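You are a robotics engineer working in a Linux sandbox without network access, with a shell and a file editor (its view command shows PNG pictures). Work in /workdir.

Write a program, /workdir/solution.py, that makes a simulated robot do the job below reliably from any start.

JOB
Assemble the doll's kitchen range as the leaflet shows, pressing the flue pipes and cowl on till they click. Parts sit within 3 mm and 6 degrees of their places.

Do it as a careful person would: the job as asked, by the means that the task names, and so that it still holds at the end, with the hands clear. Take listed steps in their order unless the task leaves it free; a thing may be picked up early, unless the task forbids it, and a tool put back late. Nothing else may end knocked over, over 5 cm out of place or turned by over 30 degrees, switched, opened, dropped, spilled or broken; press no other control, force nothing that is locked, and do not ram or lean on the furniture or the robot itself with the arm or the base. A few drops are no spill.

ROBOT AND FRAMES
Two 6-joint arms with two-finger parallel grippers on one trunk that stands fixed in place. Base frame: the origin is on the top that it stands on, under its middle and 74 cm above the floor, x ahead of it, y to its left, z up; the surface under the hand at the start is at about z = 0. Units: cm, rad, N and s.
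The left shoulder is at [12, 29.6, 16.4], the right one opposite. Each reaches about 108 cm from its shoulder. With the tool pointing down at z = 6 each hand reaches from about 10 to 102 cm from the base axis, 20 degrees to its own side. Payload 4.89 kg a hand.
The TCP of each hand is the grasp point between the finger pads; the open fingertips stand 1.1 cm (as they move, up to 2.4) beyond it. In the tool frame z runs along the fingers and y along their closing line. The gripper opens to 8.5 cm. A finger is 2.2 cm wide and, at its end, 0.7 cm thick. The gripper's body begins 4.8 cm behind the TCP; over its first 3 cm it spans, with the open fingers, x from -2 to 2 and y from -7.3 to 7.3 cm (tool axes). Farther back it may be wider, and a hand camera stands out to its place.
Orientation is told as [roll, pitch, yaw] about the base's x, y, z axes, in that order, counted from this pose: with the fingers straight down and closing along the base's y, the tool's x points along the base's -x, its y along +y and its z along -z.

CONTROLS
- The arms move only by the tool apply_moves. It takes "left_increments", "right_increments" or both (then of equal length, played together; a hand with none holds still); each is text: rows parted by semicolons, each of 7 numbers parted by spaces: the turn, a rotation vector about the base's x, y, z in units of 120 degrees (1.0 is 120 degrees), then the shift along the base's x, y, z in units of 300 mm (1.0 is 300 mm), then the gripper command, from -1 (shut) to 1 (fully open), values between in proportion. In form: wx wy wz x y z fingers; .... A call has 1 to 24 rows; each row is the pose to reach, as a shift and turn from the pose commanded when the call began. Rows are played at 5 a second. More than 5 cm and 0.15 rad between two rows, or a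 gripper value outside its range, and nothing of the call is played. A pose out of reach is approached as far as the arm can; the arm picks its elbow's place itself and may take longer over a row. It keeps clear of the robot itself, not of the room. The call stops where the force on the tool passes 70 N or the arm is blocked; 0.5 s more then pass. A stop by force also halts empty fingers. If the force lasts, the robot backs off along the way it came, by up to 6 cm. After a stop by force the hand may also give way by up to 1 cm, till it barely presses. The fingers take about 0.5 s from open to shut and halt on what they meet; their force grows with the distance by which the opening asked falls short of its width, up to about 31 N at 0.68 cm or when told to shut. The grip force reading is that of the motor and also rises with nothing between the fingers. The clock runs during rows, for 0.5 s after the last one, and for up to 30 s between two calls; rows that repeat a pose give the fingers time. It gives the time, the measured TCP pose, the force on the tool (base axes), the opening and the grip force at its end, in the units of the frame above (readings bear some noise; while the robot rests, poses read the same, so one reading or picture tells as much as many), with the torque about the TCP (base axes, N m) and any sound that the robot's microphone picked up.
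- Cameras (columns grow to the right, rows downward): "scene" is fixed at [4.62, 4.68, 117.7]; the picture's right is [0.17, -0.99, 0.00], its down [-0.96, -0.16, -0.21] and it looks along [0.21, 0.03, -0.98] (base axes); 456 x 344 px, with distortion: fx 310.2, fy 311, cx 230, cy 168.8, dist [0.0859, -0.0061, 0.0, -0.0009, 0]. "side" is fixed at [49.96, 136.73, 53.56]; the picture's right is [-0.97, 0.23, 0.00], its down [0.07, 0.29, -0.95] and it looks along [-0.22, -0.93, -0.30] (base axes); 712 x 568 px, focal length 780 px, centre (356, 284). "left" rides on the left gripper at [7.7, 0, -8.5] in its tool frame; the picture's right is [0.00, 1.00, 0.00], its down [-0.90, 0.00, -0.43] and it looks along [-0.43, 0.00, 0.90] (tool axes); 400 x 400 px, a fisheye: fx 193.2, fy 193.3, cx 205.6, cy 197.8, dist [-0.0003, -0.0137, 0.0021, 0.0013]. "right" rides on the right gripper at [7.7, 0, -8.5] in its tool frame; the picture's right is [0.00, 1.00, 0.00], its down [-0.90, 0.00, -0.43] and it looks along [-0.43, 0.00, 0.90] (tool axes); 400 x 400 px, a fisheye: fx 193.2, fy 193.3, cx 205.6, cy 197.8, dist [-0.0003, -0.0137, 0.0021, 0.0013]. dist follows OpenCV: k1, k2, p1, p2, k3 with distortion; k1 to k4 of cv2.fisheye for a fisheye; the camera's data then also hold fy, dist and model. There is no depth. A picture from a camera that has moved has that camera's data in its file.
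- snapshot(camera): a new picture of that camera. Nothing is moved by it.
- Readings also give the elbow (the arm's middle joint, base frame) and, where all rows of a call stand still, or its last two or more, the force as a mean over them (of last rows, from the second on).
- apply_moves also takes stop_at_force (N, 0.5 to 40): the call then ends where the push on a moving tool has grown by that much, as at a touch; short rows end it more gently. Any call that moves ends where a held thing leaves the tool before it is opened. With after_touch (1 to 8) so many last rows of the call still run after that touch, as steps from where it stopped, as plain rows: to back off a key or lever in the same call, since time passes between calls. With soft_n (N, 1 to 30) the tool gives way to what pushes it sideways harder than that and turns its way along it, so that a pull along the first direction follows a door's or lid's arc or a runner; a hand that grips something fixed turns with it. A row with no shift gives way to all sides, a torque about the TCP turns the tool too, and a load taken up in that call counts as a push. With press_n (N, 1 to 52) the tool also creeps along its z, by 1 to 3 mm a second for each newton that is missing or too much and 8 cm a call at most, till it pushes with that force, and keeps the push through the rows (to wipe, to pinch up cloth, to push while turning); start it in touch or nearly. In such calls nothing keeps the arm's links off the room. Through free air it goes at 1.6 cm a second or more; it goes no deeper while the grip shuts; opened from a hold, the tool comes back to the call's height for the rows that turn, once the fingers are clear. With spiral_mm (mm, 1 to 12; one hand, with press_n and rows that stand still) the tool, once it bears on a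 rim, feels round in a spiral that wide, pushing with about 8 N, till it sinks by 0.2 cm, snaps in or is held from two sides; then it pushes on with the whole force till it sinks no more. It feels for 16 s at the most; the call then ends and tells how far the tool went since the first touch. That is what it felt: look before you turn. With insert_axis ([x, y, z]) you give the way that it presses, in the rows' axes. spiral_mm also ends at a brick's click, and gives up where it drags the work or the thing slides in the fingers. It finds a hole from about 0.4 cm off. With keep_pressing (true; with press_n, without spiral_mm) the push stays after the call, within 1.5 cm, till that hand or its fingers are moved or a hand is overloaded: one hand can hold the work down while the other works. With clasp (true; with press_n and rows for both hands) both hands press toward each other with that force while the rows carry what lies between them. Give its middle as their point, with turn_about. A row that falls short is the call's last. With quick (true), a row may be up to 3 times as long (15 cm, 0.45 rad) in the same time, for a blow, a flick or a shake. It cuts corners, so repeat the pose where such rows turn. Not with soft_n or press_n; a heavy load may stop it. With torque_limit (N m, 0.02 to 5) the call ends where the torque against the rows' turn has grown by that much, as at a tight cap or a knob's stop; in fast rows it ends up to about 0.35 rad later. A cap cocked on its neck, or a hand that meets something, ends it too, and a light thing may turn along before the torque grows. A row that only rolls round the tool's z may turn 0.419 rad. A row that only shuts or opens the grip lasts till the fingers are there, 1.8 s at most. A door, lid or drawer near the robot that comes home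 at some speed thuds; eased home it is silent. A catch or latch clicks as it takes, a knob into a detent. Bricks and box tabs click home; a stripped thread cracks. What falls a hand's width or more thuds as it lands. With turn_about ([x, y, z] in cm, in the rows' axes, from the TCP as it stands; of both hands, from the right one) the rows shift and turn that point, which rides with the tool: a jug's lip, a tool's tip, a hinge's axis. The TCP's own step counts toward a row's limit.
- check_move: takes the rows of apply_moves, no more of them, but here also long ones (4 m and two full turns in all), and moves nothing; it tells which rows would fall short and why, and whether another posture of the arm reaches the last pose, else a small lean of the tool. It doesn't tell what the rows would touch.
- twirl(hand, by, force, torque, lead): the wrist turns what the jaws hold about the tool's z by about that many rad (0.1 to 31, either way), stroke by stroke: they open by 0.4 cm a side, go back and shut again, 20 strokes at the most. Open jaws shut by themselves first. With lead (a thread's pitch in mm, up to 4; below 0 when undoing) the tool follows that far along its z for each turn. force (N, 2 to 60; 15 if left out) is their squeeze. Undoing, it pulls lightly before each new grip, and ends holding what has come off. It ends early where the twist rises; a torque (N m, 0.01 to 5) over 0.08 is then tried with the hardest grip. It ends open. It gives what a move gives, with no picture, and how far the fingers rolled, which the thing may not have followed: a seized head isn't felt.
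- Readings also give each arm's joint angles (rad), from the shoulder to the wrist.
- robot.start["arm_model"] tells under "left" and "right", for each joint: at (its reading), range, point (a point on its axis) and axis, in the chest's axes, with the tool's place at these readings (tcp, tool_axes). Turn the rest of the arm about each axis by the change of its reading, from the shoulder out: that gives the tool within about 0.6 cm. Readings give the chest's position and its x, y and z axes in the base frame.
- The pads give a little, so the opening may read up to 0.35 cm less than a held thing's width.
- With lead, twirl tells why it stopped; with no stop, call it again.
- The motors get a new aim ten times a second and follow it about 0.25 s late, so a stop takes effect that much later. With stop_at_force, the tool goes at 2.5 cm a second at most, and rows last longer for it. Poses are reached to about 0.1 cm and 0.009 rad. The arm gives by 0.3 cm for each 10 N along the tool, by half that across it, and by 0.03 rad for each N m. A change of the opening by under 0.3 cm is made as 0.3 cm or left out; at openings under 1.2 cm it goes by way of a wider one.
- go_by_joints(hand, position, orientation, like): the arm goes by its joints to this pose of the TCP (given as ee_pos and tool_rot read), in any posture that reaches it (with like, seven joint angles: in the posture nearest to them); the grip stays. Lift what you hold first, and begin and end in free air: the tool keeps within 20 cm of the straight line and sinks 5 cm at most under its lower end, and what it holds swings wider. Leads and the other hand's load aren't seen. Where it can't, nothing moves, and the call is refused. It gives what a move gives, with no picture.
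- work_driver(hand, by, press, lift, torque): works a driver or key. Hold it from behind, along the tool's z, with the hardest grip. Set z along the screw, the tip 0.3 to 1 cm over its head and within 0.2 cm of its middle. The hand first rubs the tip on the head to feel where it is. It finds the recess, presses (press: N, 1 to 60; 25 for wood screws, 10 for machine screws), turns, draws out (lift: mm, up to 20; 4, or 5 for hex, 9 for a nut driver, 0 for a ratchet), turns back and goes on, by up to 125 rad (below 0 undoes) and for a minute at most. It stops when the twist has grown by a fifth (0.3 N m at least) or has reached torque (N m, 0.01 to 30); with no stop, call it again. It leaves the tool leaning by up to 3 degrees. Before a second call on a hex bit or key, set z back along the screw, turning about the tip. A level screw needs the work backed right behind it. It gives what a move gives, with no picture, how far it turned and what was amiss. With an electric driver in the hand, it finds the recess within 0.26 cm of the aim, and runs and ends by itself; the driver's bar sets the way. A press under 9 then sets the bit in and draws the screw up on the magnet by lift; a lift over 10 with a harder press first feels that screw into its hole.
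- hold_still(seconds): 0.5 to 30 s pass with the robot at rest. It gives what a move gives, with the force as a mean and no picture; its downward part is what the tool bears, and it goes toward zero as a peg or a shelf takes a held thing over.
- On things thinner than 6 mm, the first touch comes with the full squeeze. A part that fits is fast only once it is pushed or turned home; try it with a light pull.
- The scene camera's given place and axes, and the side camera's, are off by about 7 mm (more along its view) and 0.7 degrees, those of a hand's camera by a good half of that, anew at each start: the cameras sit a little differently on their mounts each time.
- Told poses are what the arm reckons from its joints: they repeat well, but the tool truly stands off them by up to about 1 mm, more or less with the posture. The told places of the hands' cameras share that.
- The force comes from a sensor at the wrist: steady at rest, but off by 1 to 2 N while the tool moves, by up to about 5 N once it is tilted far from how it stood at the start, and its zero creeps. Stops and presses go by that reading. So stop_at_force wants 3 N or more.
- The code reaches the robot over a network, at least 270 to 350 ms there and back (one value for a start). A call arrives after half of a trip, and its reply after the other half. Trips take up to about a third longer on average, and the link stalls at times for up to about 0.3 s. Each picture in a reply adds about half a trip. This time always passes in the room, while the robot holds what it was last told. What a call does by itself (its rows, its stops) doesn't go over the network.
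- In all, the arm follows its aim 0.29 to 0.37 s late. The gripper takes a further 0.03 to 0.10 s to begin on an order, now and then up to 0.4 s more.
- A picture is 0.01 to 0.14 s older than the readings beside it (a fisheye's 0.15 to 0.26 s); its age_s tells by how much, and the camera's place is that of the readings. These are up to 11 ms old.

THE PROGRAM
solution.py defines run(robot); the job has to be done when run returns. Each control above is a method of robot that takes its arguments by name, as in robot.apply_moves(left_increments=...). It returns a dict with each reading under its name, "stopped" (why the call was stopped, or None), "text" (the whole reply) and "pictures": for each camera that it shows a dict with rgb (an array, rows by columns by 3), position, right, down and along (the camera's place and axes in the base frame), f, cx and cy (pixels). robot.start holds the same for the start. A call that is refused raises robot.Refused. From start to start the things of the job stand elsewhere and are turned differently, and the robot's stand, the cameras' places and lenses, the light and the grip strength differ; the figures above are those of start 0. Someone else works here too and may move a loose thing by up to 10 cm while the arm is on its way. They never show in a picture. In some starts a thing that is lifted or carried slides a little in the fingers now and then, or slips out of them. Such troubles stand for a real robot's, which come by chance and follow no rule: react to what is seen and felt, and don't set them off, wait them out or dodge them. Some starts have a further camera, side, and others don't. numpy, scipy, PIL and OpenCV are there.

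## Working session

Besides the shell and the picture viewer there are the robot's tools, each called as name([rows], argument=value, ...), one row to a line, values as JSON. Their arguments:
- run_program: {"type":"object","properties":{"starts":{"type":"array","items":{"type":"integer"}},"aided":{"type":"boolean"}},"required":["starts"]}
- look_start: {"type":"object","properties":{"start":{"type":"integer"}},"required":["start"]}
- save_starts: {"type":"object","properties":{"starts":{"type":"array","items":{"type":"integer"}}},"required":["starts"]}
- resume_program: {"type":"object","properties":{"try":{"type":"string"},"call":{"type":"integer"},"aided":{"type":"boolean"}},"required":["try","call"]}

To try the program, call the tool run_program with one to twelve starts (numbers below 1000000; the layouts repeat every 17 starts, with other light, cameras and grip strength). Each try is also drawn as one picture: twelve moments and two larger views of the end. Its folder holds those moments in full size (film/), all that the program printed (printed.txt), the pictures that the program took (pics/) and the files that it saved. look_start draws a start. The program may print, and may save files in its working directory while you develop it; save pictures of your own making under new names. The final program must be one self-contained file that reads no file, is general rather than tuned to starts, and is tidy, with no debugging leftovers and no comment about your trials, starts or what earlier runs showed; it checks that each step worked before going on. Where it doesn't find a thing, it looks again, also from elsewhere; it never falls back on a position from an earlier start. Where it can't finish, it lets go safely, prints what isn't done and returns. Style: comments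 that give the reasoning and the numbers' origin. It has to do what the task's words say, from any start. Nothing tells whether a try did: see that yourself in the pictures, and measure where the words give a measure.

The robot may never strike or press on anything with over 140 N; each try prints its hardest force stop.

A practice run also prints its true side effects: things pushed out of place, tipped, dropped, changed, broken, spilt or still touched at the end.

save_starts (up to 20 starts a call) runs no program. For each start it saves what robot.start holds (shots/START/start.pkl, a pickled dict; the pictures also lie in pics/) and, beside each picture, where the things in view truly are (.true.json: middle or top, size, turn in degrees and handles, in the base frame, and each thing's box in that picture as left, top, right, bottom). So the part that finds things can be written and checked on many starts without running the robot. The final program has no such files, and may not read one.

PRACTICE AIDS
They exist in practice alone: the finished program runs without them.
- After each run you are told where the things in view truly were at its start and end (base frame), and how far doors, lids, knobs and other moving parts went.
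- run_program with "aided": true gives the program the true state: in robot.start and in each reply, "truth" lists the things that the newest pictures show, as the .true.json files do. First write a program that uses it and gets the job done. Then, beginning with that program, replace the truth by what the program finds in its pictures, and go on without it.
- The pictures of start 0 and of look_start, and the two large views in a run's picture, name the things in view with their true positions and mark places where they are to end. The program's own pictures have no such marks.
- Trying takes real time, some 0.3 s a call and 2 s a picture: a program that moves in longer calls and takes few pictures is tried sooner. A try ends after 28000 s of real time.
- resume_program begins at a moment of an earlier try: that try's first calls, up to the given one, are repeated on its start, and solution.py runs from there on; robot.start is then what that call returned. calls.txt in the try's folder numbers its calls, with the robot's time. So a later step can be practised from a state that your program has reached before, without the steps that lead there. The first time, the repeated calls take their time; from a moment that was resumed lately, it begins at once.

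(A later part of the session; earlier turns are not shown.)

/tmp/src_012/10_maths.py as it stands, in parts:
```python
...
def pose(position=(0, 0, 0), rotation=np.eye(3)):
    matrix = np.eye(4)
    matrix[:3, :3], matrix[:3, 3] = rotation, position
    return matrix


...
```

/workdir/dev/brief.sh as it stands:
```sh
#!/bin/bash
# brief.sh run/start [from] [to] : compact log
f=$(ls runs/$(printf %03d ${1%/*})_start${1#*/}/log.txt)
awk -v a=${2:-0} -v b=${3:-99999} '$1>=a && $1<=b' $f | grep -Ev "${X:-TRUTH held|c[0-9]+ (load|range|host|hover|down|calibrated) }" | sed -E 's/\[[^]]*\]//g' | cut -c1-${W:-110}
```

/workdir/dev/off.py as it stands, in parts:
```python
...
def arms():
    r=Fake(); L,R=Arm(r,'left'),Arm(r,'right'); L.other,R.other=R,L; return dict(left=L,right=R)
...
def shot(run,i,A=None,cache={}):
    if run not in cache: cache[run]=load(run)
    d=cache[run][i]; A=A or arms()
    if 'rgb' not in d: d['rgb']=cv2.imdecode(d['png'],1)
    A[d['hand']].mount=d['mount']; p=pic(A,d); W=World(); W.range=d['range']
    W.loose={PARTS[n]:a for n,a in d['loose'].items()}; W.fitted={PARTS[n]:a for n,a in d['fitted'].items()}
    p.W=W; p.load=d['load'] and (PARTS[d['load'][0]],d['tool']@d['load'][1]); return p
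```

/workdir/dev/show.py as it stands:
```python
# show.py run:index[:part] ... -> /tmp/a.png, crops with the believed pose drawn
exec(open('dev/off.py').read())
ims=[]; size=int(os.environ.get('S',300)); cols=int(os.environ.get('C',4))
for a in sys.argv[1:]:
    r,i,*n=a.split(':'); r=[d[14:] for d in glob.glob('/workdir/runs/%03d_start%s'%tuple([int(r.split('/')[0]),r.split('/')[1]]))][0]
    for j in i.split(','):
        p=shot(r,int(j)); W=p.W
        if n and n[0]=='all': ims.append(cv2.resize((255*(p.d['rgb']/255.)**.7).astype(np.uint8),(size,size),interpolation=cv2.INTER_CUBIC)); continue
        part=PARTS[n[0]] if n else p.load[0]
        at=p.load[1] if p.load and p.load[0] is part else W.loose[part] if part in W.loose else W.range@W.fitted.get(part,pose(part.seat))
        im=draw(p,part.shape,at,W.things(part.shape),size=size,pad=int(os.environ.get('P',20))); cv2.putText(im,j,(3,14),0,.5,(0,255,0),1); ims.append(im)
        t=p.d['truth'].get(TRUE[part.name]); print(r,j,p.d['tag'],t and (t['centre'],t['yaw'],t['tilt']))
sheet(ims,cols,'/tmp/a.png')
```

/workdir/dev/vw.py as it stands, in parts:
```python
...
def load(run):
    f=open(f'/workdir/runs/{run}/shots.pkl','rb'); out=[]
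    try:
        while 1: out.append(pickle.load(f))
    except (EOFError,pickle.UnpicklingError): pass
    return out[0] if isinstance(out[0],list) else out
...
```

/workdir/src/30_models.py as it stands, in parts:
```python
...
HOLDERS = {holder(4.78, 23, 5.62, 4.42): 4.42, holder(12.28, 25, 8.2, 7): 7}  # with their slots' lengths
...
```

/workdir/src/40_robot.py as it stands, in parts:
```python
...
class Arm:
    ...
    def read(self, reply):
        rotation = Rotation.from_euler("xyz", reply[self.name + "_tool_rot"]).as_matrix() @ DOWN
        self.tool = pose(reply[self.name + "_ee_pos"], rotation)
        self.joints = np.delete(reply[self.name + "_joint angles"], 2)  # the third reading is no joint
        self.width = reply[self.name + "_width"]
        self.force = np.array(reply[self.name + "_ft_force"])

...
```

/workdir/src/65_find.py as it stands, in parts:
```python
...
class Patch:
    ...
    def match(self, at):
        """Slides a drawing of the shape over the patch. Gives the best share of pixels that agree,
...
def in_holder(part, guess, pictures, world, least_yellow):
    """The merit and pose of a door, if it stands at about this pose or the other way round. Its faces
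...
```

```bash
cd /workdir; for s in 68 71 75 70 73 80 69 76 74 72 78 77; do echo -n "$s: "; grep -E "DONE|FAILED|end; cpu" runs/018_start$s/log.txt | sed -E 's/^ *[0-9]+ p[0-9]+ c[0-9]+ //; s/DONE //; s/\.[0-9]+//' | cut -c1-40 | tr '\n' ','; echo; done; N=14 ./py dev/part.py 18 "ash pan" 70 73 80
```

```text
68: grate 91,coal 98,end; cpu 90,
71: grate 91,coal 171,end; cpu 93,
75: grate 147,coal 100,end; cpu 101,
70: loaf tin 102,ash pan 120,oven door 863,fire door 167,end; cpu 167,
73: loaf tin 100,ash pan 79,oven door 67,fire door 147,end; cpu 87,
80: loaf tin 334,FAILED ash pan Trouble("the ash pan can',FAILED oven door Trouble('the oven door ,fire door 258,end; cpu 1180,
69: hob 86,long pipe 64,brass pipe 127,cowl 59,end; cpu 96,
76: hob 86,long pipe 129,brass pipe 125,cowl 59,end; cpu 104,
74: hob 279,long pipe 122,brass pipe 94,cowl 59,end; cpu 174,
72: hob 95,pot 129,cover 62,kettle 80,lid 60,end; cpu 113,
78: hob 87,pot 149,cover 53,kettle 73,lid 58,end; cpu 99,
77: hob 92,pot 95,cover 50,kettle 75,lid 59,end; cpu 116,
70:
  225 p30 c128 right True (0 0 1.0) 0.6 0.8 0.0 !p31 the ash pan is no longer t insp?p32 search near ash pan 
  257 p35 c145 right True (0 0 1.0) 0.3 13.5 15.0 w3.44 -0.05 push True -0.01 (-1.00 SEAT (0.06 0.06 0.03) yaw -90.00 tilt 0 chk 0.72  DONE ash pan 120.30
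73:
  224 p32 c127 right True (0 0 1.0) 0.6 0.7 0.0 w3.43 -0.01 push True 0.13 (-0.20 SEAT (-0.06 0.05 0.03) yaw -90.00 tilt 0 chk 0.67  DONE ash pan 79.00
80:
  455 p48 c252 right True (0 0 1.0) 0.0 13.5 15.0 w3.43 SLID(p50) 3.00 2.94 2.97 2.89 3.03 2.94 2.93 3.03 3.02 !p59 the ash pan did not go in down 
  610 p60 c353 right True (2.2 0 0.9) 0.5 0.7 0.0 w3.43 -0.03 push False -0.39 (-1.30 SEAT (-5.67 0.13 -1.67) yaw -91.00 tilt 39 chk 0.26  push False -0.34 (-0.90 SEAT (-5.59 0.18 -1.77) yaw -91.00 tilt 39 SEAT (-5.59 0.18 -1.77) yaw -91.00 tilt 39 chk 0.25  insp?p68 search near ash pan 
  750 p73 c436 right False (3.8 0 0.9) 1.1 13.5 45.0 w0.00 !p74 the ash pan was not grippe 
  797 p75 c454 left False (2.2 0 0.9) 0.5 31.0 0.0 w0.00 !p76 the ash pan was not grippe insp?p80 search near ash pan search all (oven door) 
  1007 p97 c542 left True (2.2 0 0.9) 1.1 27.0 15.0 w3.48 0.05 push False -0.42 (-1.50 SEAT (-7.76 0.14 -2.78) yaw -91.00 tilt 25 chk 0.25  push False -0.34 (-1.30 SEAT (-7.76 0.19 -2.78) yaw -91.00 tilt 25 SEAT (-7.76 0.19 -2.78) yaw -91.00 tilt 25 chk 0.25  
  1151 p107 c618 left True (2.2 0 0.9) 1.1 24.8 0.0 w3.43 -0.01 push False -0.38 (-1.30 SEAT (-7.18 -0.74 -2.57) yaw -116.00 tilt 29 chk 0.25  push False -0.33 (-2.00 SEAT (-7.15 -0.72 -2.57) yaw -116.00 tilt 29 SEAT (-7.15 -0.72 -2.57) yaw -116.00 tilt 29 chk 0.28  !p115 the ash pan can't be taken !p116 the ash pan can't be taken !p117 the ash pan can't be taken !p118 the ash pan can't be taken !p119 the ash pan can't be taken !p120 the ash pan can't be taken FAILED ash pan Trouble("the search all (oven door) !p134 the oven door was not foun search all (oven door) !p148 the oven door was not foun search all (oven door) !p162 the oven door was not foun search all (oven door) !p176 the oven door was not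 foun search all (oven door) !p190 the oven door was not foun search all (oven door) !p204 the oven door was not foun search all (oven door) !p218 the oven door was not foun search all (oven door) !p232 the oven door was not foun search all (oven door) !p246 the oven door was not foun search all (oven door) !p260 the oven door was not foun search all (oven door) !p274 the oven door was not foun search all (oven door) !p288 the oven door was not foun FAILED oven door Trouble('the
```

```bash
cd /workdir && N=14 ./py dev/part.py 18 "fire door" 70 73 80;  N=14 ./py dev/part.py 18 "oven door" 70 73 80; N=14 ./py dev/part.py 18 "loaf tin" 70 73 80
```

```text
70:shove fire door -0.20 
  1246 p123 c735 left False (0 -1.5 1.8) 0.6 26.9 30.1 w3.76 down 
  1296 p127 c764 left True (0 0 3.4) 0.6 47.0 45.0 w0.32 0.60 push True -0.07 (0.00 SEAT (0.09 0.01 0.01) yaw -90.00 tilt 0 chk 0.81  DONE fire door 167.10
73:
  372 p45 c216 right False (0 -0.4 1.8) 1.6 41.6 15.1 w3.77 SLID(p48) down 
  426 p49 c247 right True (0 0 3.4) 0.0 61.6 30.0 w0.31 0.15 push True -0.06 (0.80 SEAT (0.06 0.07 0.01) yaw -90.00 tilt 0 chk 0.69  DONE fire door 147.20
80:shove fire door -0.13 
  2704 p290 c1287 right False (0 -1.5 1.8) 0.6 27.0 30.1 w3.75 down 
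  2759 p294 c1316 right True (0 0 3.4) 0.6 47.0 45.0 w0.32 SLID(p296) 3.97 4.05 4.01 0.34 push True -0.07 (-2.20 SEAT (0.05 0.07 0.01) yaw -91.00 tilt 0 chk 0.78  DONE fire door 258.00
70:
  351 p43 c202 right True (0 0 5.2) 0.0 3.5 0.0 w0.32 SLID(p45) SLID(p46) 5.44 5.14 5.45 5.45 5.43 4.97 5.16 5.41 5.42 5.16 5.47 5.47 5.19 !p58 the oven door did not go i down 
  527 p59 c326 right True (0 0 5.2) 0.0 1.3 0.0 !p60 the oven door is no longer 
  541 p61 c333 left True (0 0 5.2) 0.3 3.2 0.0 !p62 the oven door is no longer 
  568 p63 c344 left True (0 0 5.2) 0.3 4.0 0.0 !p64 the oven door is no longer insp?p65 search near oven door shove oven door -0.10 shove oven door -0.11 
  664 p71 c397 right False (0 -2.8 2.7) 0.6 35.1 36.6 w5.57 SLID(p73)  thud !p73 the held thing left the to insp?p74 search near oven door search all () 
  810 p92 c479 right False (-0.7 -2.3 2.7) 2.0 0.7 0.0 w0.00 !p93 the oven door was not grip 
  862 p95 c504 left True (-0.7 -2.3 2.7) 2.3 59.5 30.0 w0.65 SLID(p97) 1.44 1.40 1.40 1.43 0.32 1.37 1.36 1.35 0.30 1.31 1.28 1.29 1.35 !p110 the oven door did not go i down 
  1065 p112 c638 right False (-0.7 -2.3 2.7) 2.3 0.5 0.0 w0.00 !p113 the oven door was not grip 
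  1116 p115 c663 left True (-0.7 -2.3 2.7) 2.3 59.5 30.0 w0.65 -0.29 push True -0.03 (-0.50 SEAT (-0.02 -0.16 0.02) yaw -90.00 tilt 0 chk 0.83  DONE oven door 863.00
73:
  303 p38 c174 right True (0 0 5.2) 0.0 0.8 0.0 w0.31 5.62 0.09 SEAT (-0.03 0.03 0.02) yaw -90.00 tilt 0 chk 0.79  DONE oven door 67.30
80:
70:
  152 p24 c85 right True (0 0 1.1) 1.3 1.4 20.0 w2.28 0.04 SEAT (-0.17 0.10 0.16) yaw -91.00 tilt 0 chk 0.66  DONE loaf tin 102.80
73:
  163 p26 c92 right True (0 0 1.1) 0.3 0.2 20.0 w2.31 0.12 SEAT (-0.14 -0.15 0.16) yaw -91.00 tilt 0 chk 0.63  DONE loaf tin 100.60
80:
  151 p24 c83 right True (0 0 1.1) 0.3 5.0 20.0 w2.32 !p26 the held thing left the to insp?p27 search near loaf tin 
  196 p30 c115 right True (0 0 1.1) 0.3 2.9 20.0 w2.32 SLID(p33) 0.41 0.36 0.36 0.38 0.37 0.43 0.38 0.39 0.36 !p41 the loaf tin did not go in down 
  393 p42 c213 right True (0 0 1.1) 0.6 3.4 20.0 w2.35 -0.03 SEAT (-0.15 0.07 0.16) yaw -90.00 tilt 0 chk 0.73  DONE loaf tin 334.00
```

```bash
cd /workdir && awk '$1>=351 && $1<=580' runs/018_start70/log.txt | grep -v " range " | cut -c1-175 | sed -E 's/ c[0-9]+ +/ /' | head -64
```

```text
 351 p43 inspect oven door 0.78 (0.05 1.29)
 351 p43 move oven door right True (0 0 5.26) 0.00 3.52 0.00
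 355 p44 hover 0.83 0.03 [-0.06 -0.05 0.03|-0.7 1.6 -0.1]
 366 p44 down False [0.05 -0.02 -0.02|-0.1 -0.0 -0.3] (-0.50 0.30 0.60)
 368 p44 shut 0.32 0.30 (-2.40 0.10 0.60)
 370 p45 TRUTH held (0.03 -0.06 -0.02) tool (-0.06 0.03 0.02) tilt 1 2
 370 p45 load 0.51 [-0.05 0.01 0.02|0.7 1.1 -0.1] 0.67 [-0.03 0.45 -0.59|10.2 1.1 0.2] SLID
 376 p46 TRUTH held (0.01 -0.37 0.66) tool (-0.48 0.02 -0.58) tilt 10 0
 376 p46 load 0.44 [0.01 -0.05 0.01|-0.9 -0.0 -0.7] 0.71 [0.00 -0.52 0.36|-12.8 -0.1 -0.7] SLID
 385 p46 probe (0.00 0.00 0.00) True 5.44 [0.03 -0.02 0.05|0.3 -0.0 -0.3] [0.03 -0.00 5.44|0.2 -0.0 -0.3] (-0.20 -0.80 0.70) 0.32
 386 p47 TRUTH held (0.11 0.07 0.27) tool (0.08 0.11 -0.27) tilt 3 0
 386 p47 load 0.76 [-0.01 0.03 0.02|0.1 0.1 -0.5] 0.76 [-0.01 0.12 0.69|1.9 -0.1 -0.6] 
 395 p47 probe (-0.08 0.00 0.00) True 5.14 [0.03 0.06 -0.03|0.1 0.3 -0.3] [0.03 0.06 5.14|0.1 0.3 -0.4] (-0.20 -0.30 0.60) 0.32
 397 p48 TRUTH held (0.05 0.04 0.25) tool (0.05 0.05 -0.25) tilt 3 0
 397 p48 load 0.75 [-0.00 0.04 0.02|0.3 0.1 -0.5] 0.76 [-0.01 0.12 0.63|1.9 -0.1 -0.6] 
 405 p48 probe (0.08 0.00 0.00) True 5.45 [0.00 -0.00 -0.00|0.2 0.2 0.1] [-0.01 0.03 5.45|0.1 0.2 0.1] (-0.40 0.10 1.20) 0.32
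 406 p49 TRUTH held (0.11 0.02 0.27) tool (0.03 0.11 -0.27) tilt 3 0
 406 p49 load 0.80 [0.00 0.03 0.01|0.1 -0.0 -0.6] 0.81 [-0.00 0.06 0.20|0.1 -0.1 -0.7] 
 414 p49 probe (0.00 -0.08 0.00) True 5.45 [0.03 -0.03 -0.03|0.0 0.1 -0.0] [0.01 -0.03 5.45|-0.1 0.1 -0.0] (-0.20 -0.60 1.20) 0.32
 416 p50 TRUTH held (0.01 -0.02 0.27) tool (-0.01 0.02 -0.27) tilt 3 0
 416 p50 load 0.80 [0.00 0.03 0.02|0.0 -0.0 -0.6] 0.81 [-0.00 0.07 0.21|0.0 -0.0 -0.7] 
 424 p50 probe (0.00 0.08 0.00) True 5.43 [-0.04 -0.04 -0.01|-0.0 0.1 -0.0] [-0.03 -0.00 5.43|-0.1 0.1 -0.0] (0.20 -0.30 0.70) 0.32
 426 p51 TRUTH held (0.08 0.02 0.27) tool (0.03 0.09 -0.26) tilt 3 0
 426 p51 load 0.79 [-0.00 0.04 0.02|0.1 -0.0 -0.6] 0.80 [-0.00 0.07 0.14|0.1 -0.1 -0.7] 
 434 p51 probe (-0.08 -0.08 0.00) True 4.97 [0.01 0.10 -0.01|-0.1 0.3 0.1] [0.01 0.01 4.97|-0.2 0.3 -0.1] (0.30 -1.30 -1.40) 0.32
 436 p52 TRUTH held (0.07 0.06 0.34) tool (0.07 0.08 -0.34) tilt 3 0
 436 p52 load 0.81 [0.00 0.03 0.02|0.1 -0.0 -0.6] 0.82 [-0.00 0.06 0.15|0.0 -0.0 -0.7] 
 445 p52 probe (-0.08 0.08 0.00) True 5.16 [-0.05 0.04 -0.06|0.1 0.1 0.1] [-0.05 0.02 5.16|0.1 0.1 0.1] (0.30 -0.60 1.20) 0.32
 446 p53 TRUTH held (0.03 0.02 0.32) tool (0.04 0.04 -0.32) tilt 3 0
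 446 p53 load 0.78 [-0.00 0.03 0.02|0.1 0.0 -0.6] 0.80 [-0.01 0.14 0.74|1.8 -0.1 -0.7] 
 454 p53 probe (0.08 -0.08 0.00) True 5.41 [0.01 -0.01 0.01|0.1 0.2 -0.3] [0.03 -0.00 5.41|0.0 0.2 -0.3] (-0.10 -0.50 0.90) 0.32
 456 p54 TRUTH held (0.09 0.01 0.26) tool (0.02 0.09 -0.26) tilt 3 0
 456 p54 load 0.77 [-0.00 0.03 0.02|0.2 0.1 -0.5] 0.78 [-0.01 0.13 0.69|2.0 -0.1 -0.7] 
 464 p54 probe (0.08 0.08 0.00) True 5.42 [0.04 0.02 -0.06|-0.2 0.3 0.1] [0.02 0.04 5.42|-0.3 0.2 0.1] (-0.40 0.00 0.90) 0.32
 465 p55 TRUTH held (0.06 0.04 0.26) tool (0.05 0.07 -0.26) tilt 2 0
 465 p55 load 0.78 [-0.00 0.04 0.02|0.0 0.0 -0.6] 0.79 [-0.00 0.07 0.20|0.4 -0.0 -0.6] 
 474 p55 probe (-0.16 0.00 0.00) True 5.16 [-0.01 0.05 -0.00|-0.0 0.1 0.0] [-0.02 0.05 5.16|0.0 0.1 0.0] (-0.20 -0.10 0.70) 0.32
 476 p56 TRUTH held (0.04 0.08 0.27) tool (0.09 0.05 -0.27) tilt 3 0
 476 p56 load 0.81 [0.00 0.04 0.02|0.3 -0.1 -0.6] 0.82 [-0.00 0.06 0.15|0.2 -0.1 -0.7] 
 484 p56 probe (0.16 0.00 0.00) True 5.47 [0.08 -0.06 0.02|0.4 -0.0 0.2] [0.09 -0.03 5.47|0.3 -0.0 0.2] (-0.30 0.20 0.80) 0.32
 485 p57 TRUTH held (0.04 0.05 0.33) tool (0.06 0.05 -0.32) tilt 3 0
 485 p57 load 0.77 [-0.00 0.03 0.02|0.0 0.1 -0.5] 0.79 [-0.01 0.13 0.71|1.7 -0.1 -0.7] 
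 493 p57 probe (0.00 -0.16 0.00) True 5.47 [0.04 -0.05 -0.06|0.3 -0.1 0.1] [0.06 -0.03 5.47|0.2 -0.1 0.1] (-0.70 0.10 0.80) 0.32
 495 p58 TRUTH held (0.10 0.03 0.31) tool (0.04 0.11 -0.31) tilt 3 0
 495 p58 load 0.77 [-0.00 0.03 0.02|0.2 0.1 -0.5] 0.79 [-0.01 0.12 0.69|1.9 -0.1 -0.6] 
 503 p58 probe (0.00 0.16 0.00) True 5.19 [0.00 0.08 0.05|-0.1 0.1 0.1] [0.01 0.06 5.19|0.1 0.1 0.1] (-0.40 -1.10 1.00) 0.32
 505 p58 trouble the oven door did not go in
 518 p58 set down True [0.07 0.05 1.00|-0.4 -0.0 0.2] (-0.60 0.00 1.00)
 527 p59 inspect oven door 0.37 (0.11 3.27)
 527 p59 move oven door right True (0 0 5.26) 0.00 1.31 0.00
 535 p60 hover 0.35 0.01 [-0.01 0.11 0.01|0.1 1.6 -1.4]
 535 p60 trouble the oven door is no longer there
 541 p61 inspect oven door 0.36 (0.05 2.09)
 541 p61 move oven door left True (0 0 5.26) 0.30 3.28 0.00
 565 p62 hover 0.39 0.00 [0.01 0.02 -0.02|-0.1 -0.1 2.2]
 565 p62 trouble the oven door is no longer there
 568 p63 inspect oven door 0.36 (0.03 1.08)
 568 p63 move oven door left True (0 0 5.26) 0.30 4.09 0.00
 576 p64 hover 0.44 0.00 [0.07 -0.06 -0.00|0.0 -1.6 -2.2]
 576 p64 trouble the oven door is no longer there
 579 p65 inspect oven door 0.27 (0.05 4.28)
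```

```bash
cd /workdir && S=330 P=25 ./py dev/show.py "18/70:44:oven door" "18/70:45,46,47,52,58" "18/70:59,60:oven door"
```

```text
018_start70 44 take<fit_part<_quick<run ([37.0, 32.0, 3.7], -90.0, 0)
018_start70 45 measure_load<take<fit_part<_quick ([37.2, 32.0, 8.7], -90.0, 1)
018_start70 46 measure_load<ease_in<insert<fit_part ([22.3, 4.3, 14.5], -90.0, 10)
018_start70 47 measure_load<ease_in<insert<fit_part ([22.5, 4.7, 13.8], -90.0, 3)
018_start70 52 measure_load<ease_in<insert<fit_part ([22.3, 4.6, 14.0], -89.0, 3)
018_start70 58 measure_load<ease_in<insert<fit_part ([22.5, 4.4, 13.8], -89.0, 3)
018_start70 59 look<inspect<find<fit_part ([33.8, 32.1, 1.2], -88.0, 90)
018_start70 60 take<fit_part<_quick<run ([33.8, 32.1, 1.2], -88.0, 90)
```

View /tmp/a.png

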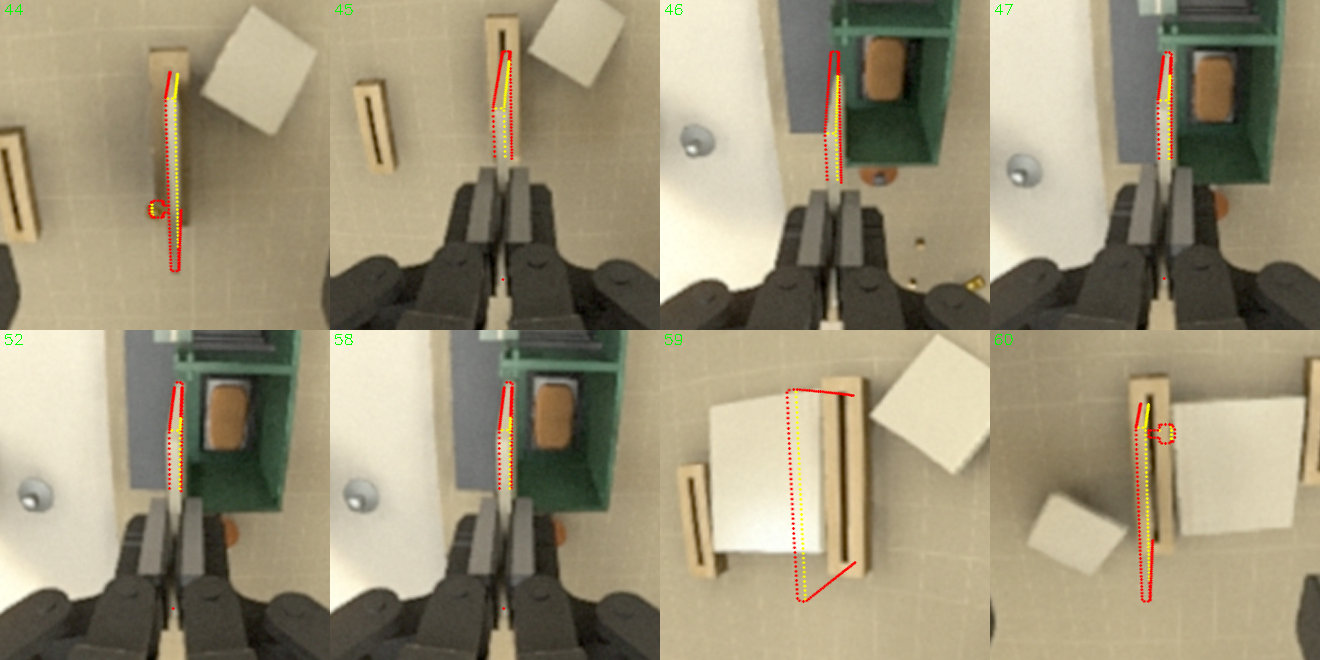

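```bash
cd /workdir && for p in grate coal; do ./py dev/part.py 18 $p 68 71 75; done; ./py dev/part.py 18 hob 74; for p in "long pipe" "brass pipe" cowl; do ./py dev/part.py 18 "$p" 69 76 74; done;  for p in pot; do ./py dev/part.py 18 "$p" 72 78 77; done; grep -h "check pot\|check kettle" runs/018*/log.txt | cut -c1-130; grep -h " found " runs/018*/log.txt | cut -c1-80 | grep -v "()"; grep -c CANNOT runs/018*/log.txt | tr '\n' ' '
```

```text
68:
  148 p24 c84 right True (-1.9 0 1.0) 0.3 1.1 0.0 w0.28 -0.00 SEAT (-0.08 0.17 0.05) yaw 0.00 tilt 0 chk 0.77  DONE grate 91.30
71:
  152 p24 c84 right True (-1.9 0 1.0) 0.3 0.2 0.0 w0.27 -0.00 SEAT (0.02 -0.02 0.05) yaw -90.00 tilt 0 chk 0.70  DONE grate 91.20
75:
  151 p24 c83 right False (-1.9 0 1.0) 1.3 20.8 30.0 w0.28 down 
  212 p28 c115 right True (-1.9 0 1.0) 0.3 1.4 0.0 w0.28 -0.00 SEAT (-0.08 0.17 0.05) yaw -180.00 tilt 0 chk 0.58  DONE grate 147.80
68:
  220 p32 c131 right True (0 0 0.8) 1.0 0.3 25.0 w3.16 -0.18 rub True -0.06 -0.08 SEAT (-0.11 -0.00 0.06) yaw 166.00 tilt 0 chk 0.50  DONE coal 98.50
71:
  220 p31 c127 right False (0 0 0.8) 1.3 41.0 30.0 w3.15 SLID(p34) down 
  289 p37 c163 right True (0 0 0.8) 1.0 0.5 25.0 w3.15 SLID(p39) 0.19 rub True -0.05 -0.05 SEAT (0.04 0.06 0.06) yaw 106.00 tilt 0 chk 0.41  DONE coal 171.00
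75:
  269 p34 c151 right True (0 0 0.8) 1.0 5.4 25.0 w3.00 SLID(p36) -0.17 rub True -0.06 -0.07 SEAT (-0.18 -0.01 0.06) yaw 13.00 tilt 0 chk 0.37  DONE coal 100.50
74:
  149 p24 c84 right True (0 0 0.8) 1.0 1.1 0.0 w5.80 !p26 the held thing left the to insp?p27 search near hob True insp?p30 search all (ash pan) shove hob -0.12 False 
  348 p47 c184 left True (0 0 0.8) 1.0 0.5 0.0 w5.80 0.04 SEAT (-0.02 -0.05 -0.02) yaw -90.00 tilt 0 chk 0.78  DONE hob 279.80
69:
  212 p30 c120 right True (0 0 3.4) 1.3 44.9 45.0 w1.52 0.19  snap SEAT (-0.18 0.03 0.05) yaw 98.00 tilt 0 chk 0.79  DONE long pipe 64.70
74:
  400 p53 c218 left False (0 0 3.4) 0.3 0.1 0.1 w1.52 down 
  451 p57 c250 left True (0 0 3.4) 1.3 44.9 45.0 w1.52 0.78  snap SEAT (-0.00 -0.05 0.05) yaw -24.00 tilt 0 chk 0.81  DONE long pipe 122.00
76:
  211 p30 c122 right False (0 0 3.4) 0.3 0.1 0.1 w1.49 down 
  265 p34 c153 right True (0 0 3.4) 1.3 44.7 45.0 w1.51 0.97 0.17  snap SEAT (-0.04 -0.04 0.05) yaw 18.00 tilt 0 chk 0.82  DONE long pipe 129.70
69:
  280 p37 c163 right False (0 0 1.9) 0.3 0.6 0.2 w1.64 down 
  336 p41 c194 right True (0 0 1.9) 1.3 45.1 45.0 w1.64 0.20  snap SEAT (-0.17 -0.05 0.05) yaw 105.00 tilt 0 chk 0.82  DONE brass pipe 127.50
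74:
  521 p63 c293 right True (0 0 1.9) 1.3 44.5 45.0 w1.64 SLID(p65) 1.13 0.90  snap SEAT (-0.07 0.07 0.05) yaw 16.00 tilt 0 chk 0.81  DONE brass pipe 94.20
76:
  342 p41 c202 right False (0 0 1.9) 0.3 0.0 0.2 w1.63 down 
  399 p45 c236 right True (0 0 1.9) 1.3 45.0 45.0 w1.61 0.20  snap SEAT (-0.07 -0.06 0.05) yaw 23.00 tilt 0 chk 0.87  DONE brass pipe 125.30
69:
  403 p47 c236 right True (0 0 1.2) 0.0 0.1 0.0 w2.28 0.07  snap SEAT (-0.09 0.00 0.06) yaw 109.00 tilt 0 chk 0.87  DONE cowl 59.10
74:
  618 p70 c346 right True (0 0 1.2) 0.0 0.2 0.0 w2.28 0.11  snap SEAT (-0.02 0.15 0.06) yaw 2.00 tilt 0 chk 0.87  DONE cowl 59.30
76:
  465 p51 c279 right True (0 0 1.2) 0.0 0.1 0.0 w2.23 0.09  snap SEAT (-0.13 -0.05 0.06) yaw 143.00 tilt 0 chk 0.91  DONE cowl 59.50
72:
  222 p33 c131 right True (0 0 1.9) 0.0 0.7 0.0 w3.08 -0.05 SEAT (-0.17 -0.12 -0.00) yaw 99.00 tilt 0 SEAT (-0.17 -0.12 -0.00) yaw 99.00 tilt 0 SEAT (-0.17 -0.12 -0.00) yaw 99.00 tilt 0 chk 0.59  
  287 p43 c177 right True (0 0 1.9) 0.0 1.8 0.0 w3.08 0.21 SEAT (-0.17 -0.01 -0.00) yaw 91.00 tilt 0 SEAT (-0.17 -0.01 -0.00) yaw 91.00 tilt 0 SEAT (-0.17 -0.01 -0.00) yaw 91.00 tilt 0 chk 0.61  DONE pot 129.00
77:
  231 p34 c136 right True (0 0 1.9) 0.0 14.4 15.0 w3.09 0.28 0.30 -0.01 SEAT (-0.21 0.10 -0.00) yaw 85.00 tilt 0 SEAT (-0.21 0.10 -0.00) yaw 85.00 tilt 0 SEAT (-0.21 0.10 -0.00) yaw 85.00 tilt 0 chk 0.60  DONE pot 95.20
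78:
  225 p32 c124 right True (0 0 1.9) 0.3 16.1 15.0 w2.96 0.02 SEAT (0.01 0.01 -0.00) yaw 98.00 tilt 0 SEAT (0.01 0.01 -0.00) yaw 98.00 tilt 0 SEAT (0.01 0.01 -0.00) yaw 98.00 tilt 0 chk 0.62  
  305 p42 c172 right True (0 0 1.9) 0.0 0.8 0.0 w3.09 0.01 SEAT (0.08 0.08 -0.00) yaw 89.00 tilt 0 SEAT (0.08 0.08 -0.00) yaw 89.00 tilt 0 SEAT (0.08 0.08 -0.00) yaw 89.00 tilt 0 chk 0.61  DONE pot 149.20
 277 p40 c168 check pot 0.59 [-0.05 -0.03 0.00|0.4 0.3 -172.0] 0.58 [-0.06 -0.03 0.00|1.4 1.5 0.0]
 338 p50 c214 check pot 0.61 [-0.03 0.02 0.01|0.1 -0.1 2.0] 0.61 [-0.03 0.02 0.03|0.8 0.2 0.0]
 480 p66 c296 check kettle 0.62 [-0.04 0.04 0.13|-0.1 0.2 -2.0] 0.56 [-0.10 0.05 0.26|0.0 0.1 0.0]
 309 p43 c189 check pot 0.60 [0.02 0.06 -0.03|-0.3 0.0 176.0] 0.59 [0.03 0.08 -0.05|3.1 0.4 -0.0]
 435 p59 c269 check kettle 0.57 [0.01 0.07 0.07|-0.0 0.3 0.0] 0.56 [-0.03 0.04 0.13|0.6 1.1 0.0]
 294 p39 c163 check pot 0.62 [0.07 0.08 -0.00|-0.0 0.0 8.0] 0.57 [0.11 0.07 -0.08|1.0 -0.1 -0.0]
 360 p49 c209 check pot 0.61 [0.03 0.07 0.01|0.1 0.0 -0.0] 0.60 [0.04 0.07 -0.00|0.7 0.2 -0.0]
 487 p65 c289 check kettle 0.56 [-0.04 0.03 0.10|-0.0 0.1 0.0] 0.52 [-0.09 -0.03 0.19|-1.1 1.1 0.0]
runs/018_start68/log.txt:0 runs/018_start69/log.txt:0 runs/018_start70/log.txt:0 runs/018_start71/log.txt:0 runs/018_start72/log.txt:0 runs/018_start73/log.txt:0 runs/018_start74/log.txt:0 runs/018_start75/log.txt:0 runs/018_start76/log.txt:0 runs/018_start77/log.txt:0 runs/018_start78/log.txt:0 runs/018_start80/log.txt:0 
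```

```bash
cd /workdir && cat > dev/loads.py <<'EOF'
# per load measurement: truth offset (before the measurement) against found / better
import sys,glob,re,numpy as np
rows=[]
for f in sorted(sum((glob.glob('/workdir/runs/%03d_start*/log.txt'%int(r)) for r in sys.argv[1:]),[])):
    s=f.split('start')[1].split('/')[0]; cur=None; th=None; n=0
    for l in open(f):
        m=re.match(r' *(\d+) p(\d+) c(\d+) +(.*)',l)
        if not m: continue
        t,p,c,r=m.groups()
        k=re.match(r'move ([a-z ]+?) (left|right)',r)
        if k: cur=k.group(1); n=0; bad=False
        k=re.match(r'TRUTH held \((.*?)\) tool \((.*?)\) tilt (\d+) (\d+)',r)
        if k: th=(p,np.array(k.group(1).split(),float),abs(int(k.group(3))-int(k.group(4))))
        k=re.match(r'load (\S+) \[.*?\] (\S+) ',r)
        if k and th and th[0]==p and n<2: rows.append((cur,s,p,float(k.group(1)),float(k.group(2)),th[1],th[2],'SLID' in r)); n+=1
        if k and 'SLID' in r: n=2
for name in dict.fromkeys(r[0] for r in rows):
    R=[r for r in rows if r[0]==name]; off=np.median([np.linalg.norm(r[5]) for r in R]); slid=lambda r: np.linalg.norm(r[5])>off+.16 or r[6]>3
    print('%-10s'%name,' '.join('%d/%+d'%(100*r[3],100*(r[4]-r[3])) for r in R if not slid(r)),' SLID:',' '.join('[%s:%s %d/%+d %.2f %d]'%(r[1],r[2],100*r[3],100*(r[4]-r[3]),np.linalg.norm(r[5]),r[6]) for r in R if slid(r)))
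EOF
./py dev/loads.py 18
```

```text
grate      94/+1 72/+0 81/+0 61/+4 56/+1 80/+0 63/-1 41/+10  SLID: 
coal       76/-16 56/+0 22/+50 43/+17  SLID: [71:33 59/+14 0.46 13] [71:34 57/+17 0.42 12]
hob        83/+4 81/+2 80/+1 78/+0 86/+1 80/+1 74/+1 85/+2 84/+1 82/+1 74/+0 79/+1 77/+2  SLID: 
long pipe  88/+0 86/-4 82/+0 86/+0 82/+3 86/-1 87/+1 86/-6 91/+1 84/+2  SLID: 
brass pipe 93/-1 81/-4 90/+1 85/+2 60/+20 69/+4 84/+2 85/+0 73/+7  SLID: 
cowl       98/-1 92/+0 81/+0 95/+0 96/-1  SLID: [76:54 92/+1 0.06 4]
loaf tin   52/+7 48/+5 56/+1 62/+4 55/+4 47/+17 61/+4  SLID: [80:26 61/+9 0.10 4] [80:45 56/+0 0.16 4]
ash pan    68/+2 70/-1 77/+0 63/+0 53/+15 77/-7 66/-1 56/+3 56/+10 65/+3 63/-2  SLID: 
oven door  51/+16 61/+18 51/+26 68/+7 70/+1 59/+1 73/+2  SLID: 
fire door  70/+0 62/+7 68/+2 59/+5 71/+7 49/+20 69/+0 81/+0 56/+6 61/+5  SLID: [80:296 70/+16 0.36 1]
pot        67/+0 66/-5 57/-1 61/+1 76/-8 60/-2 62/-9 59/-5  SLID: [77:36 47/+9 0.36 3] [77:37 43/+10 0.39 2]
cover      90/+0 97/+1 83/+8 68/-4 72/+2 78/-8  SLID: 
kettle     80/-2 62/-4 67/-5 54/+6 69/+1 64/-2  SLID: 
lid        96/+0 70/+8 93/+0 85/+0 74/-2 65/+7  SLID: 
```

```bash
cd /workdir && cat > /tmp/pot.py <<'EOF'
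exec(open('dev/off.py').read())
def yaw(a): return np.degrees(np.arctan2(a[1,0],a[0,0]))
for run in ('018_start72','018_start77','018_start78'):
    o=[]
    for i,d in enumerate(load(run)):
        t=d['truth'].get('stew pot')
        if 'pot' in d['loose'] and ('take' in d['tag'] or 'inspect' in d['tag']) and 'hob' in d['fitted'] and len(d['fitted'])==1: a=d['loose']['pot']
        elif d['load'] and d['load'][0]=='pot': a=d['tool']@d['load'][1]
        else: continue
        o.append('%d%s:%+d'%(i,d['tag'][0],(t['yaw']+90-yaw(a)+90)%180-90))
    print(run,' '.join(o))
EOF
./py /tmp/pot.py; S=330 P=14 ./py dev/show.py "18/72:31,32,33,34:pot" "18/72:35,36" "18/78:32,34:pot" >/dev/null
```

```text
018_start72 31l:-81 32l:+0 33l:+0 34t:+1 35m:+1 36m:+8 41l:+1 42l:+1 43l:+1 44t:+0 45m:+0 46m:+1
018_start77 31l:+36 32l:-6 33l:+3 34l:+0 35t:-5 36m:-4 37m:-5 38m:-4 39m:-4
018_start78 30l:-12 31l:+1 32l:+0 33t:+0 34m:+1 35m:+0 40l:+0 41l:+0 42l:+0 43t:-1 44m:+0 45m:+0
```

View /tmp/a.png

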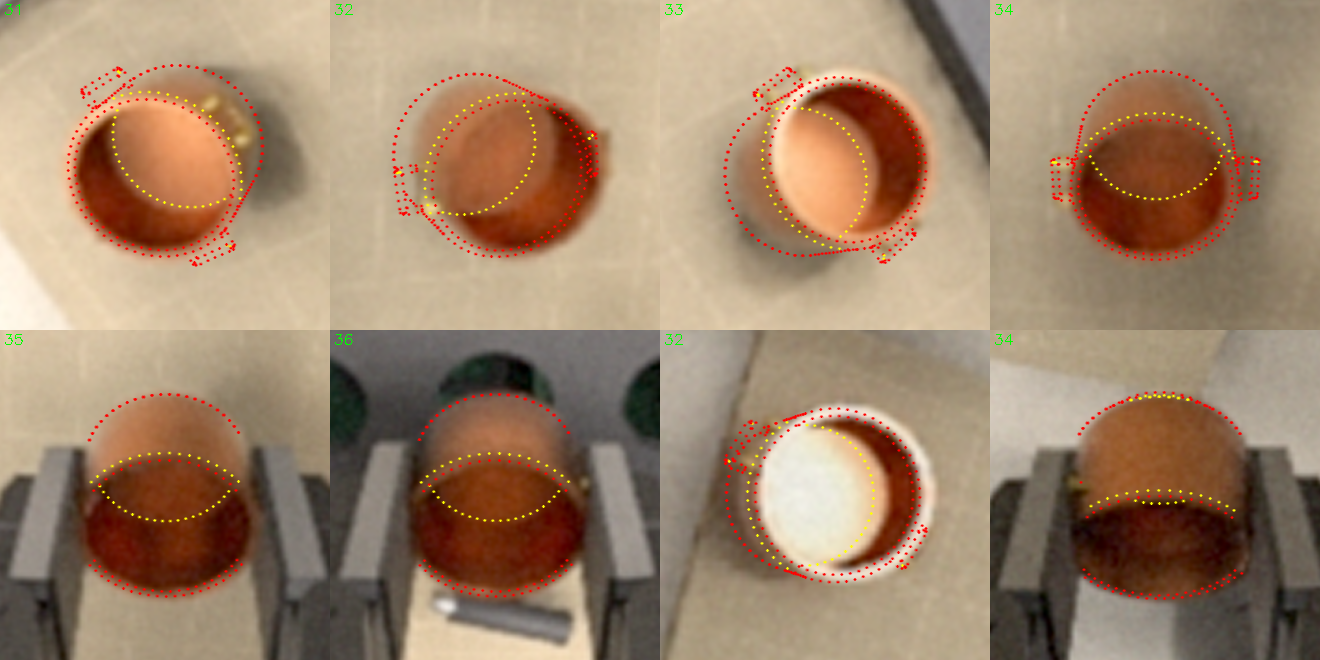

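```bash
cd /workdir && X="zzz" W=120 dev/brief.sh 18/74 165 350 | grep -v "range\|TRUTH"; grep -h "pot\|TRUTH held" runs/018_start72/log.txt | sed -n 6,10p | cut -c1-110; S=330 P=14 ./py dev/show.py "18/74:27,30,44,47:hob" "18/80:121,122,123,124:all"
```

```text
 172 p25 c94 down False  (0.00 0.70 0.50)
 174 p25 c95 shut 5.80 5.80 (-0.50 -0.20 1.10)
 177 p26 c98 load 0.86  0.87  
 180 p26 c100 STOP stopped in row 7 (right hand): the held thing left the tool; the commanded pose is now the measured o
 180 p26 c100 trouble stopped in row 7 (right hand): the held thing left the tool; the commanded pose is now the measure
 185 p27 c104 inspect hob 0.12 (0.11 1.97)
 193 p29 c110 search near hob True
 205 p30 c113 inspect hob 0.28 (0.19 10.19)
 276 p44 c160 search all (ash pan)
 310 p45 c163 inspect hob 0.56 (0.08 1.17)
 333 p45 c172 shove hob -0.12 False (6.23 -1.61 0.02) (0.20 -0.30 0.80)
 343 p46 c181 inspect hob 0.49 (2.81 11.56)
 348 p47 c184 inspect hob 0.62 (0.02 0.36)
 348 p47 c184 move hob left True (0 0 0.85) 1.00 0.52 0.00
 222 p33 c131 inspect pot 0.55 (0.09 2.36)
 222 p33 c131 move pot right True (0 0 1.90) 0.00 0.71 0.00
 243 p35 c144    TRUTH held (-0.01 0.17 0.13) tool (0.17 0.00 -0.13) tilt 0 1
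 248 p36 c147    TRUTH held (-0.18 0.00 0.07) tool (0.18 0.00 -0.07) tilt 0 0
 277 p40 c168 check pot 0.59 [-0.05 -0.03 0.00|0.4 0.3 -172.0] 0.58 [-0.06 -0.03 0.00|1.4 1.5 0.0]
018_start74 27 look<inspect<find<fit_part ([33.0, 13.1, 2.7], -76.0, 8)
018_start74 30 look<inspect<find<fit_part ([33.0, 13.1, 2.7], -76.0, 8)
018_start74 44 look<scan<find<fit_part ([33.0, 13.1, 2.7], -76.0, 8)
018_start74 47 look<inspect<find<fit_part ([36.4, 13.1, 1.9], -68.0, 0)
```

View /tmp/a.png

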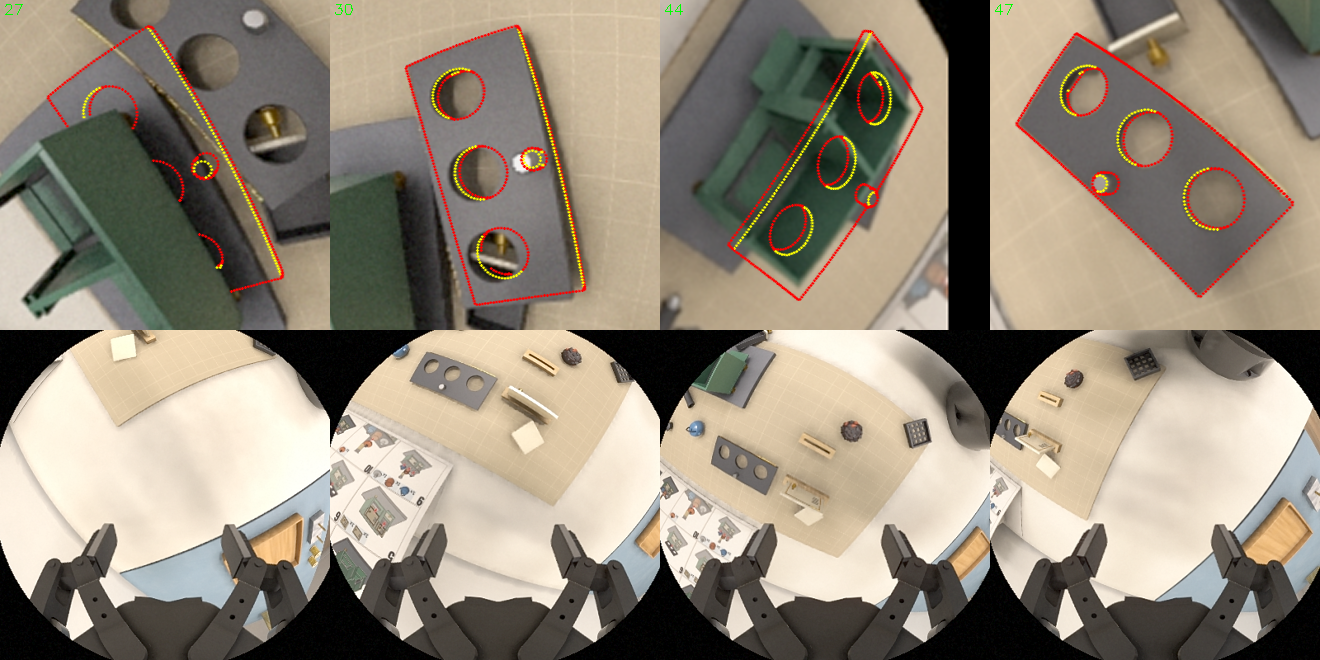

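```bash
cd /workdir && grep -E " range " runs/018_start80/log.txt | awk '{print $2,$5,$6,$7,$8,$9,$10}' | awk '{split($3,a,"["); if (a[2]>0.1 || a[2]<-0.1 || $4>0.1 || $4<-0.1 || $2<0.6) print}' | head -20; cat > /tmp/d.py <<'EOF'
exec(open('dev/off.py').read())
A=arms(); run='018_start80'
for ids in (range(0,7),range(121,135)):
    P=[shot(run,i,A) for i in ids]; W=shot(run,ids[-1]+(23 if ids[0]==0 else 0),A).W; print(W.range[:3,3],np.degrees(np.arctan2(W.range[1,0],W.range[0,0])),P[-1].d['truth']['range body']['centre'],P[-1].d['truth']['beige project board'])
    part=PARTS['oven door']; h=list(HOLDERS)[1]
    for y in (0.2,-9): print(in_holder(part,W.range@pose(h.centre*(1,1,0)),P,W,y)[0])
EOF
./py /tmp/d.py; grep -h "inspect oven door" runs/01[28]*/log.txt | awk '{print $7}' | sort | tr '\n' ' '
```

```text
p63 0.86 [0.15 0.07 -0.00|-0.0 -0.1 -0.0]
p302 0.74 [-0.04 0.11 0.03|-0.0 -0.0 -0.3]
[25.177 -2.948  0.9  ] 0.013191544043955335 [24.3, -3.0, 5.1] {'name': 'beige project board', 'centre': [33.5, -3.0, 1.1], 'size': [78.0, 32.0, 2.1], 'yaw': -90.0, 'tilt': 0, 'foot_top_z': [0.0, 2.1]}
0.4959923465056623
0.4959923465056623
[25.529 -3.009  0.9  ] -1.4049019936420721 [24.6, -2.9, 5.1] {'name': 'beige project board', 'centre': [33.5, -3.0, 1.1], 'size': [78.0, 32.0, 2.1], 'yaw': -90.0, 'tilt': 0, 'foot_top_z': [0.0, 2.1]}
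0.0
0.3835890866563262
0.00 0.00 0.20 0.26 0.27 0.36 0.36 0.37 0.42 0.49 0.52 0.52 0.53 0.53 0.54 0.54 0.59 0.59 0.60 0.60 0.61 0.62 0.64 0.65 0.69 0.70 0.73 0.74 0.74 0.76 0.76 0.78 0.78 0.78 0.79 0.80 0.80 0.81 0.82 0.83 0.85 0.85 0.85 0.88 0.91 
```

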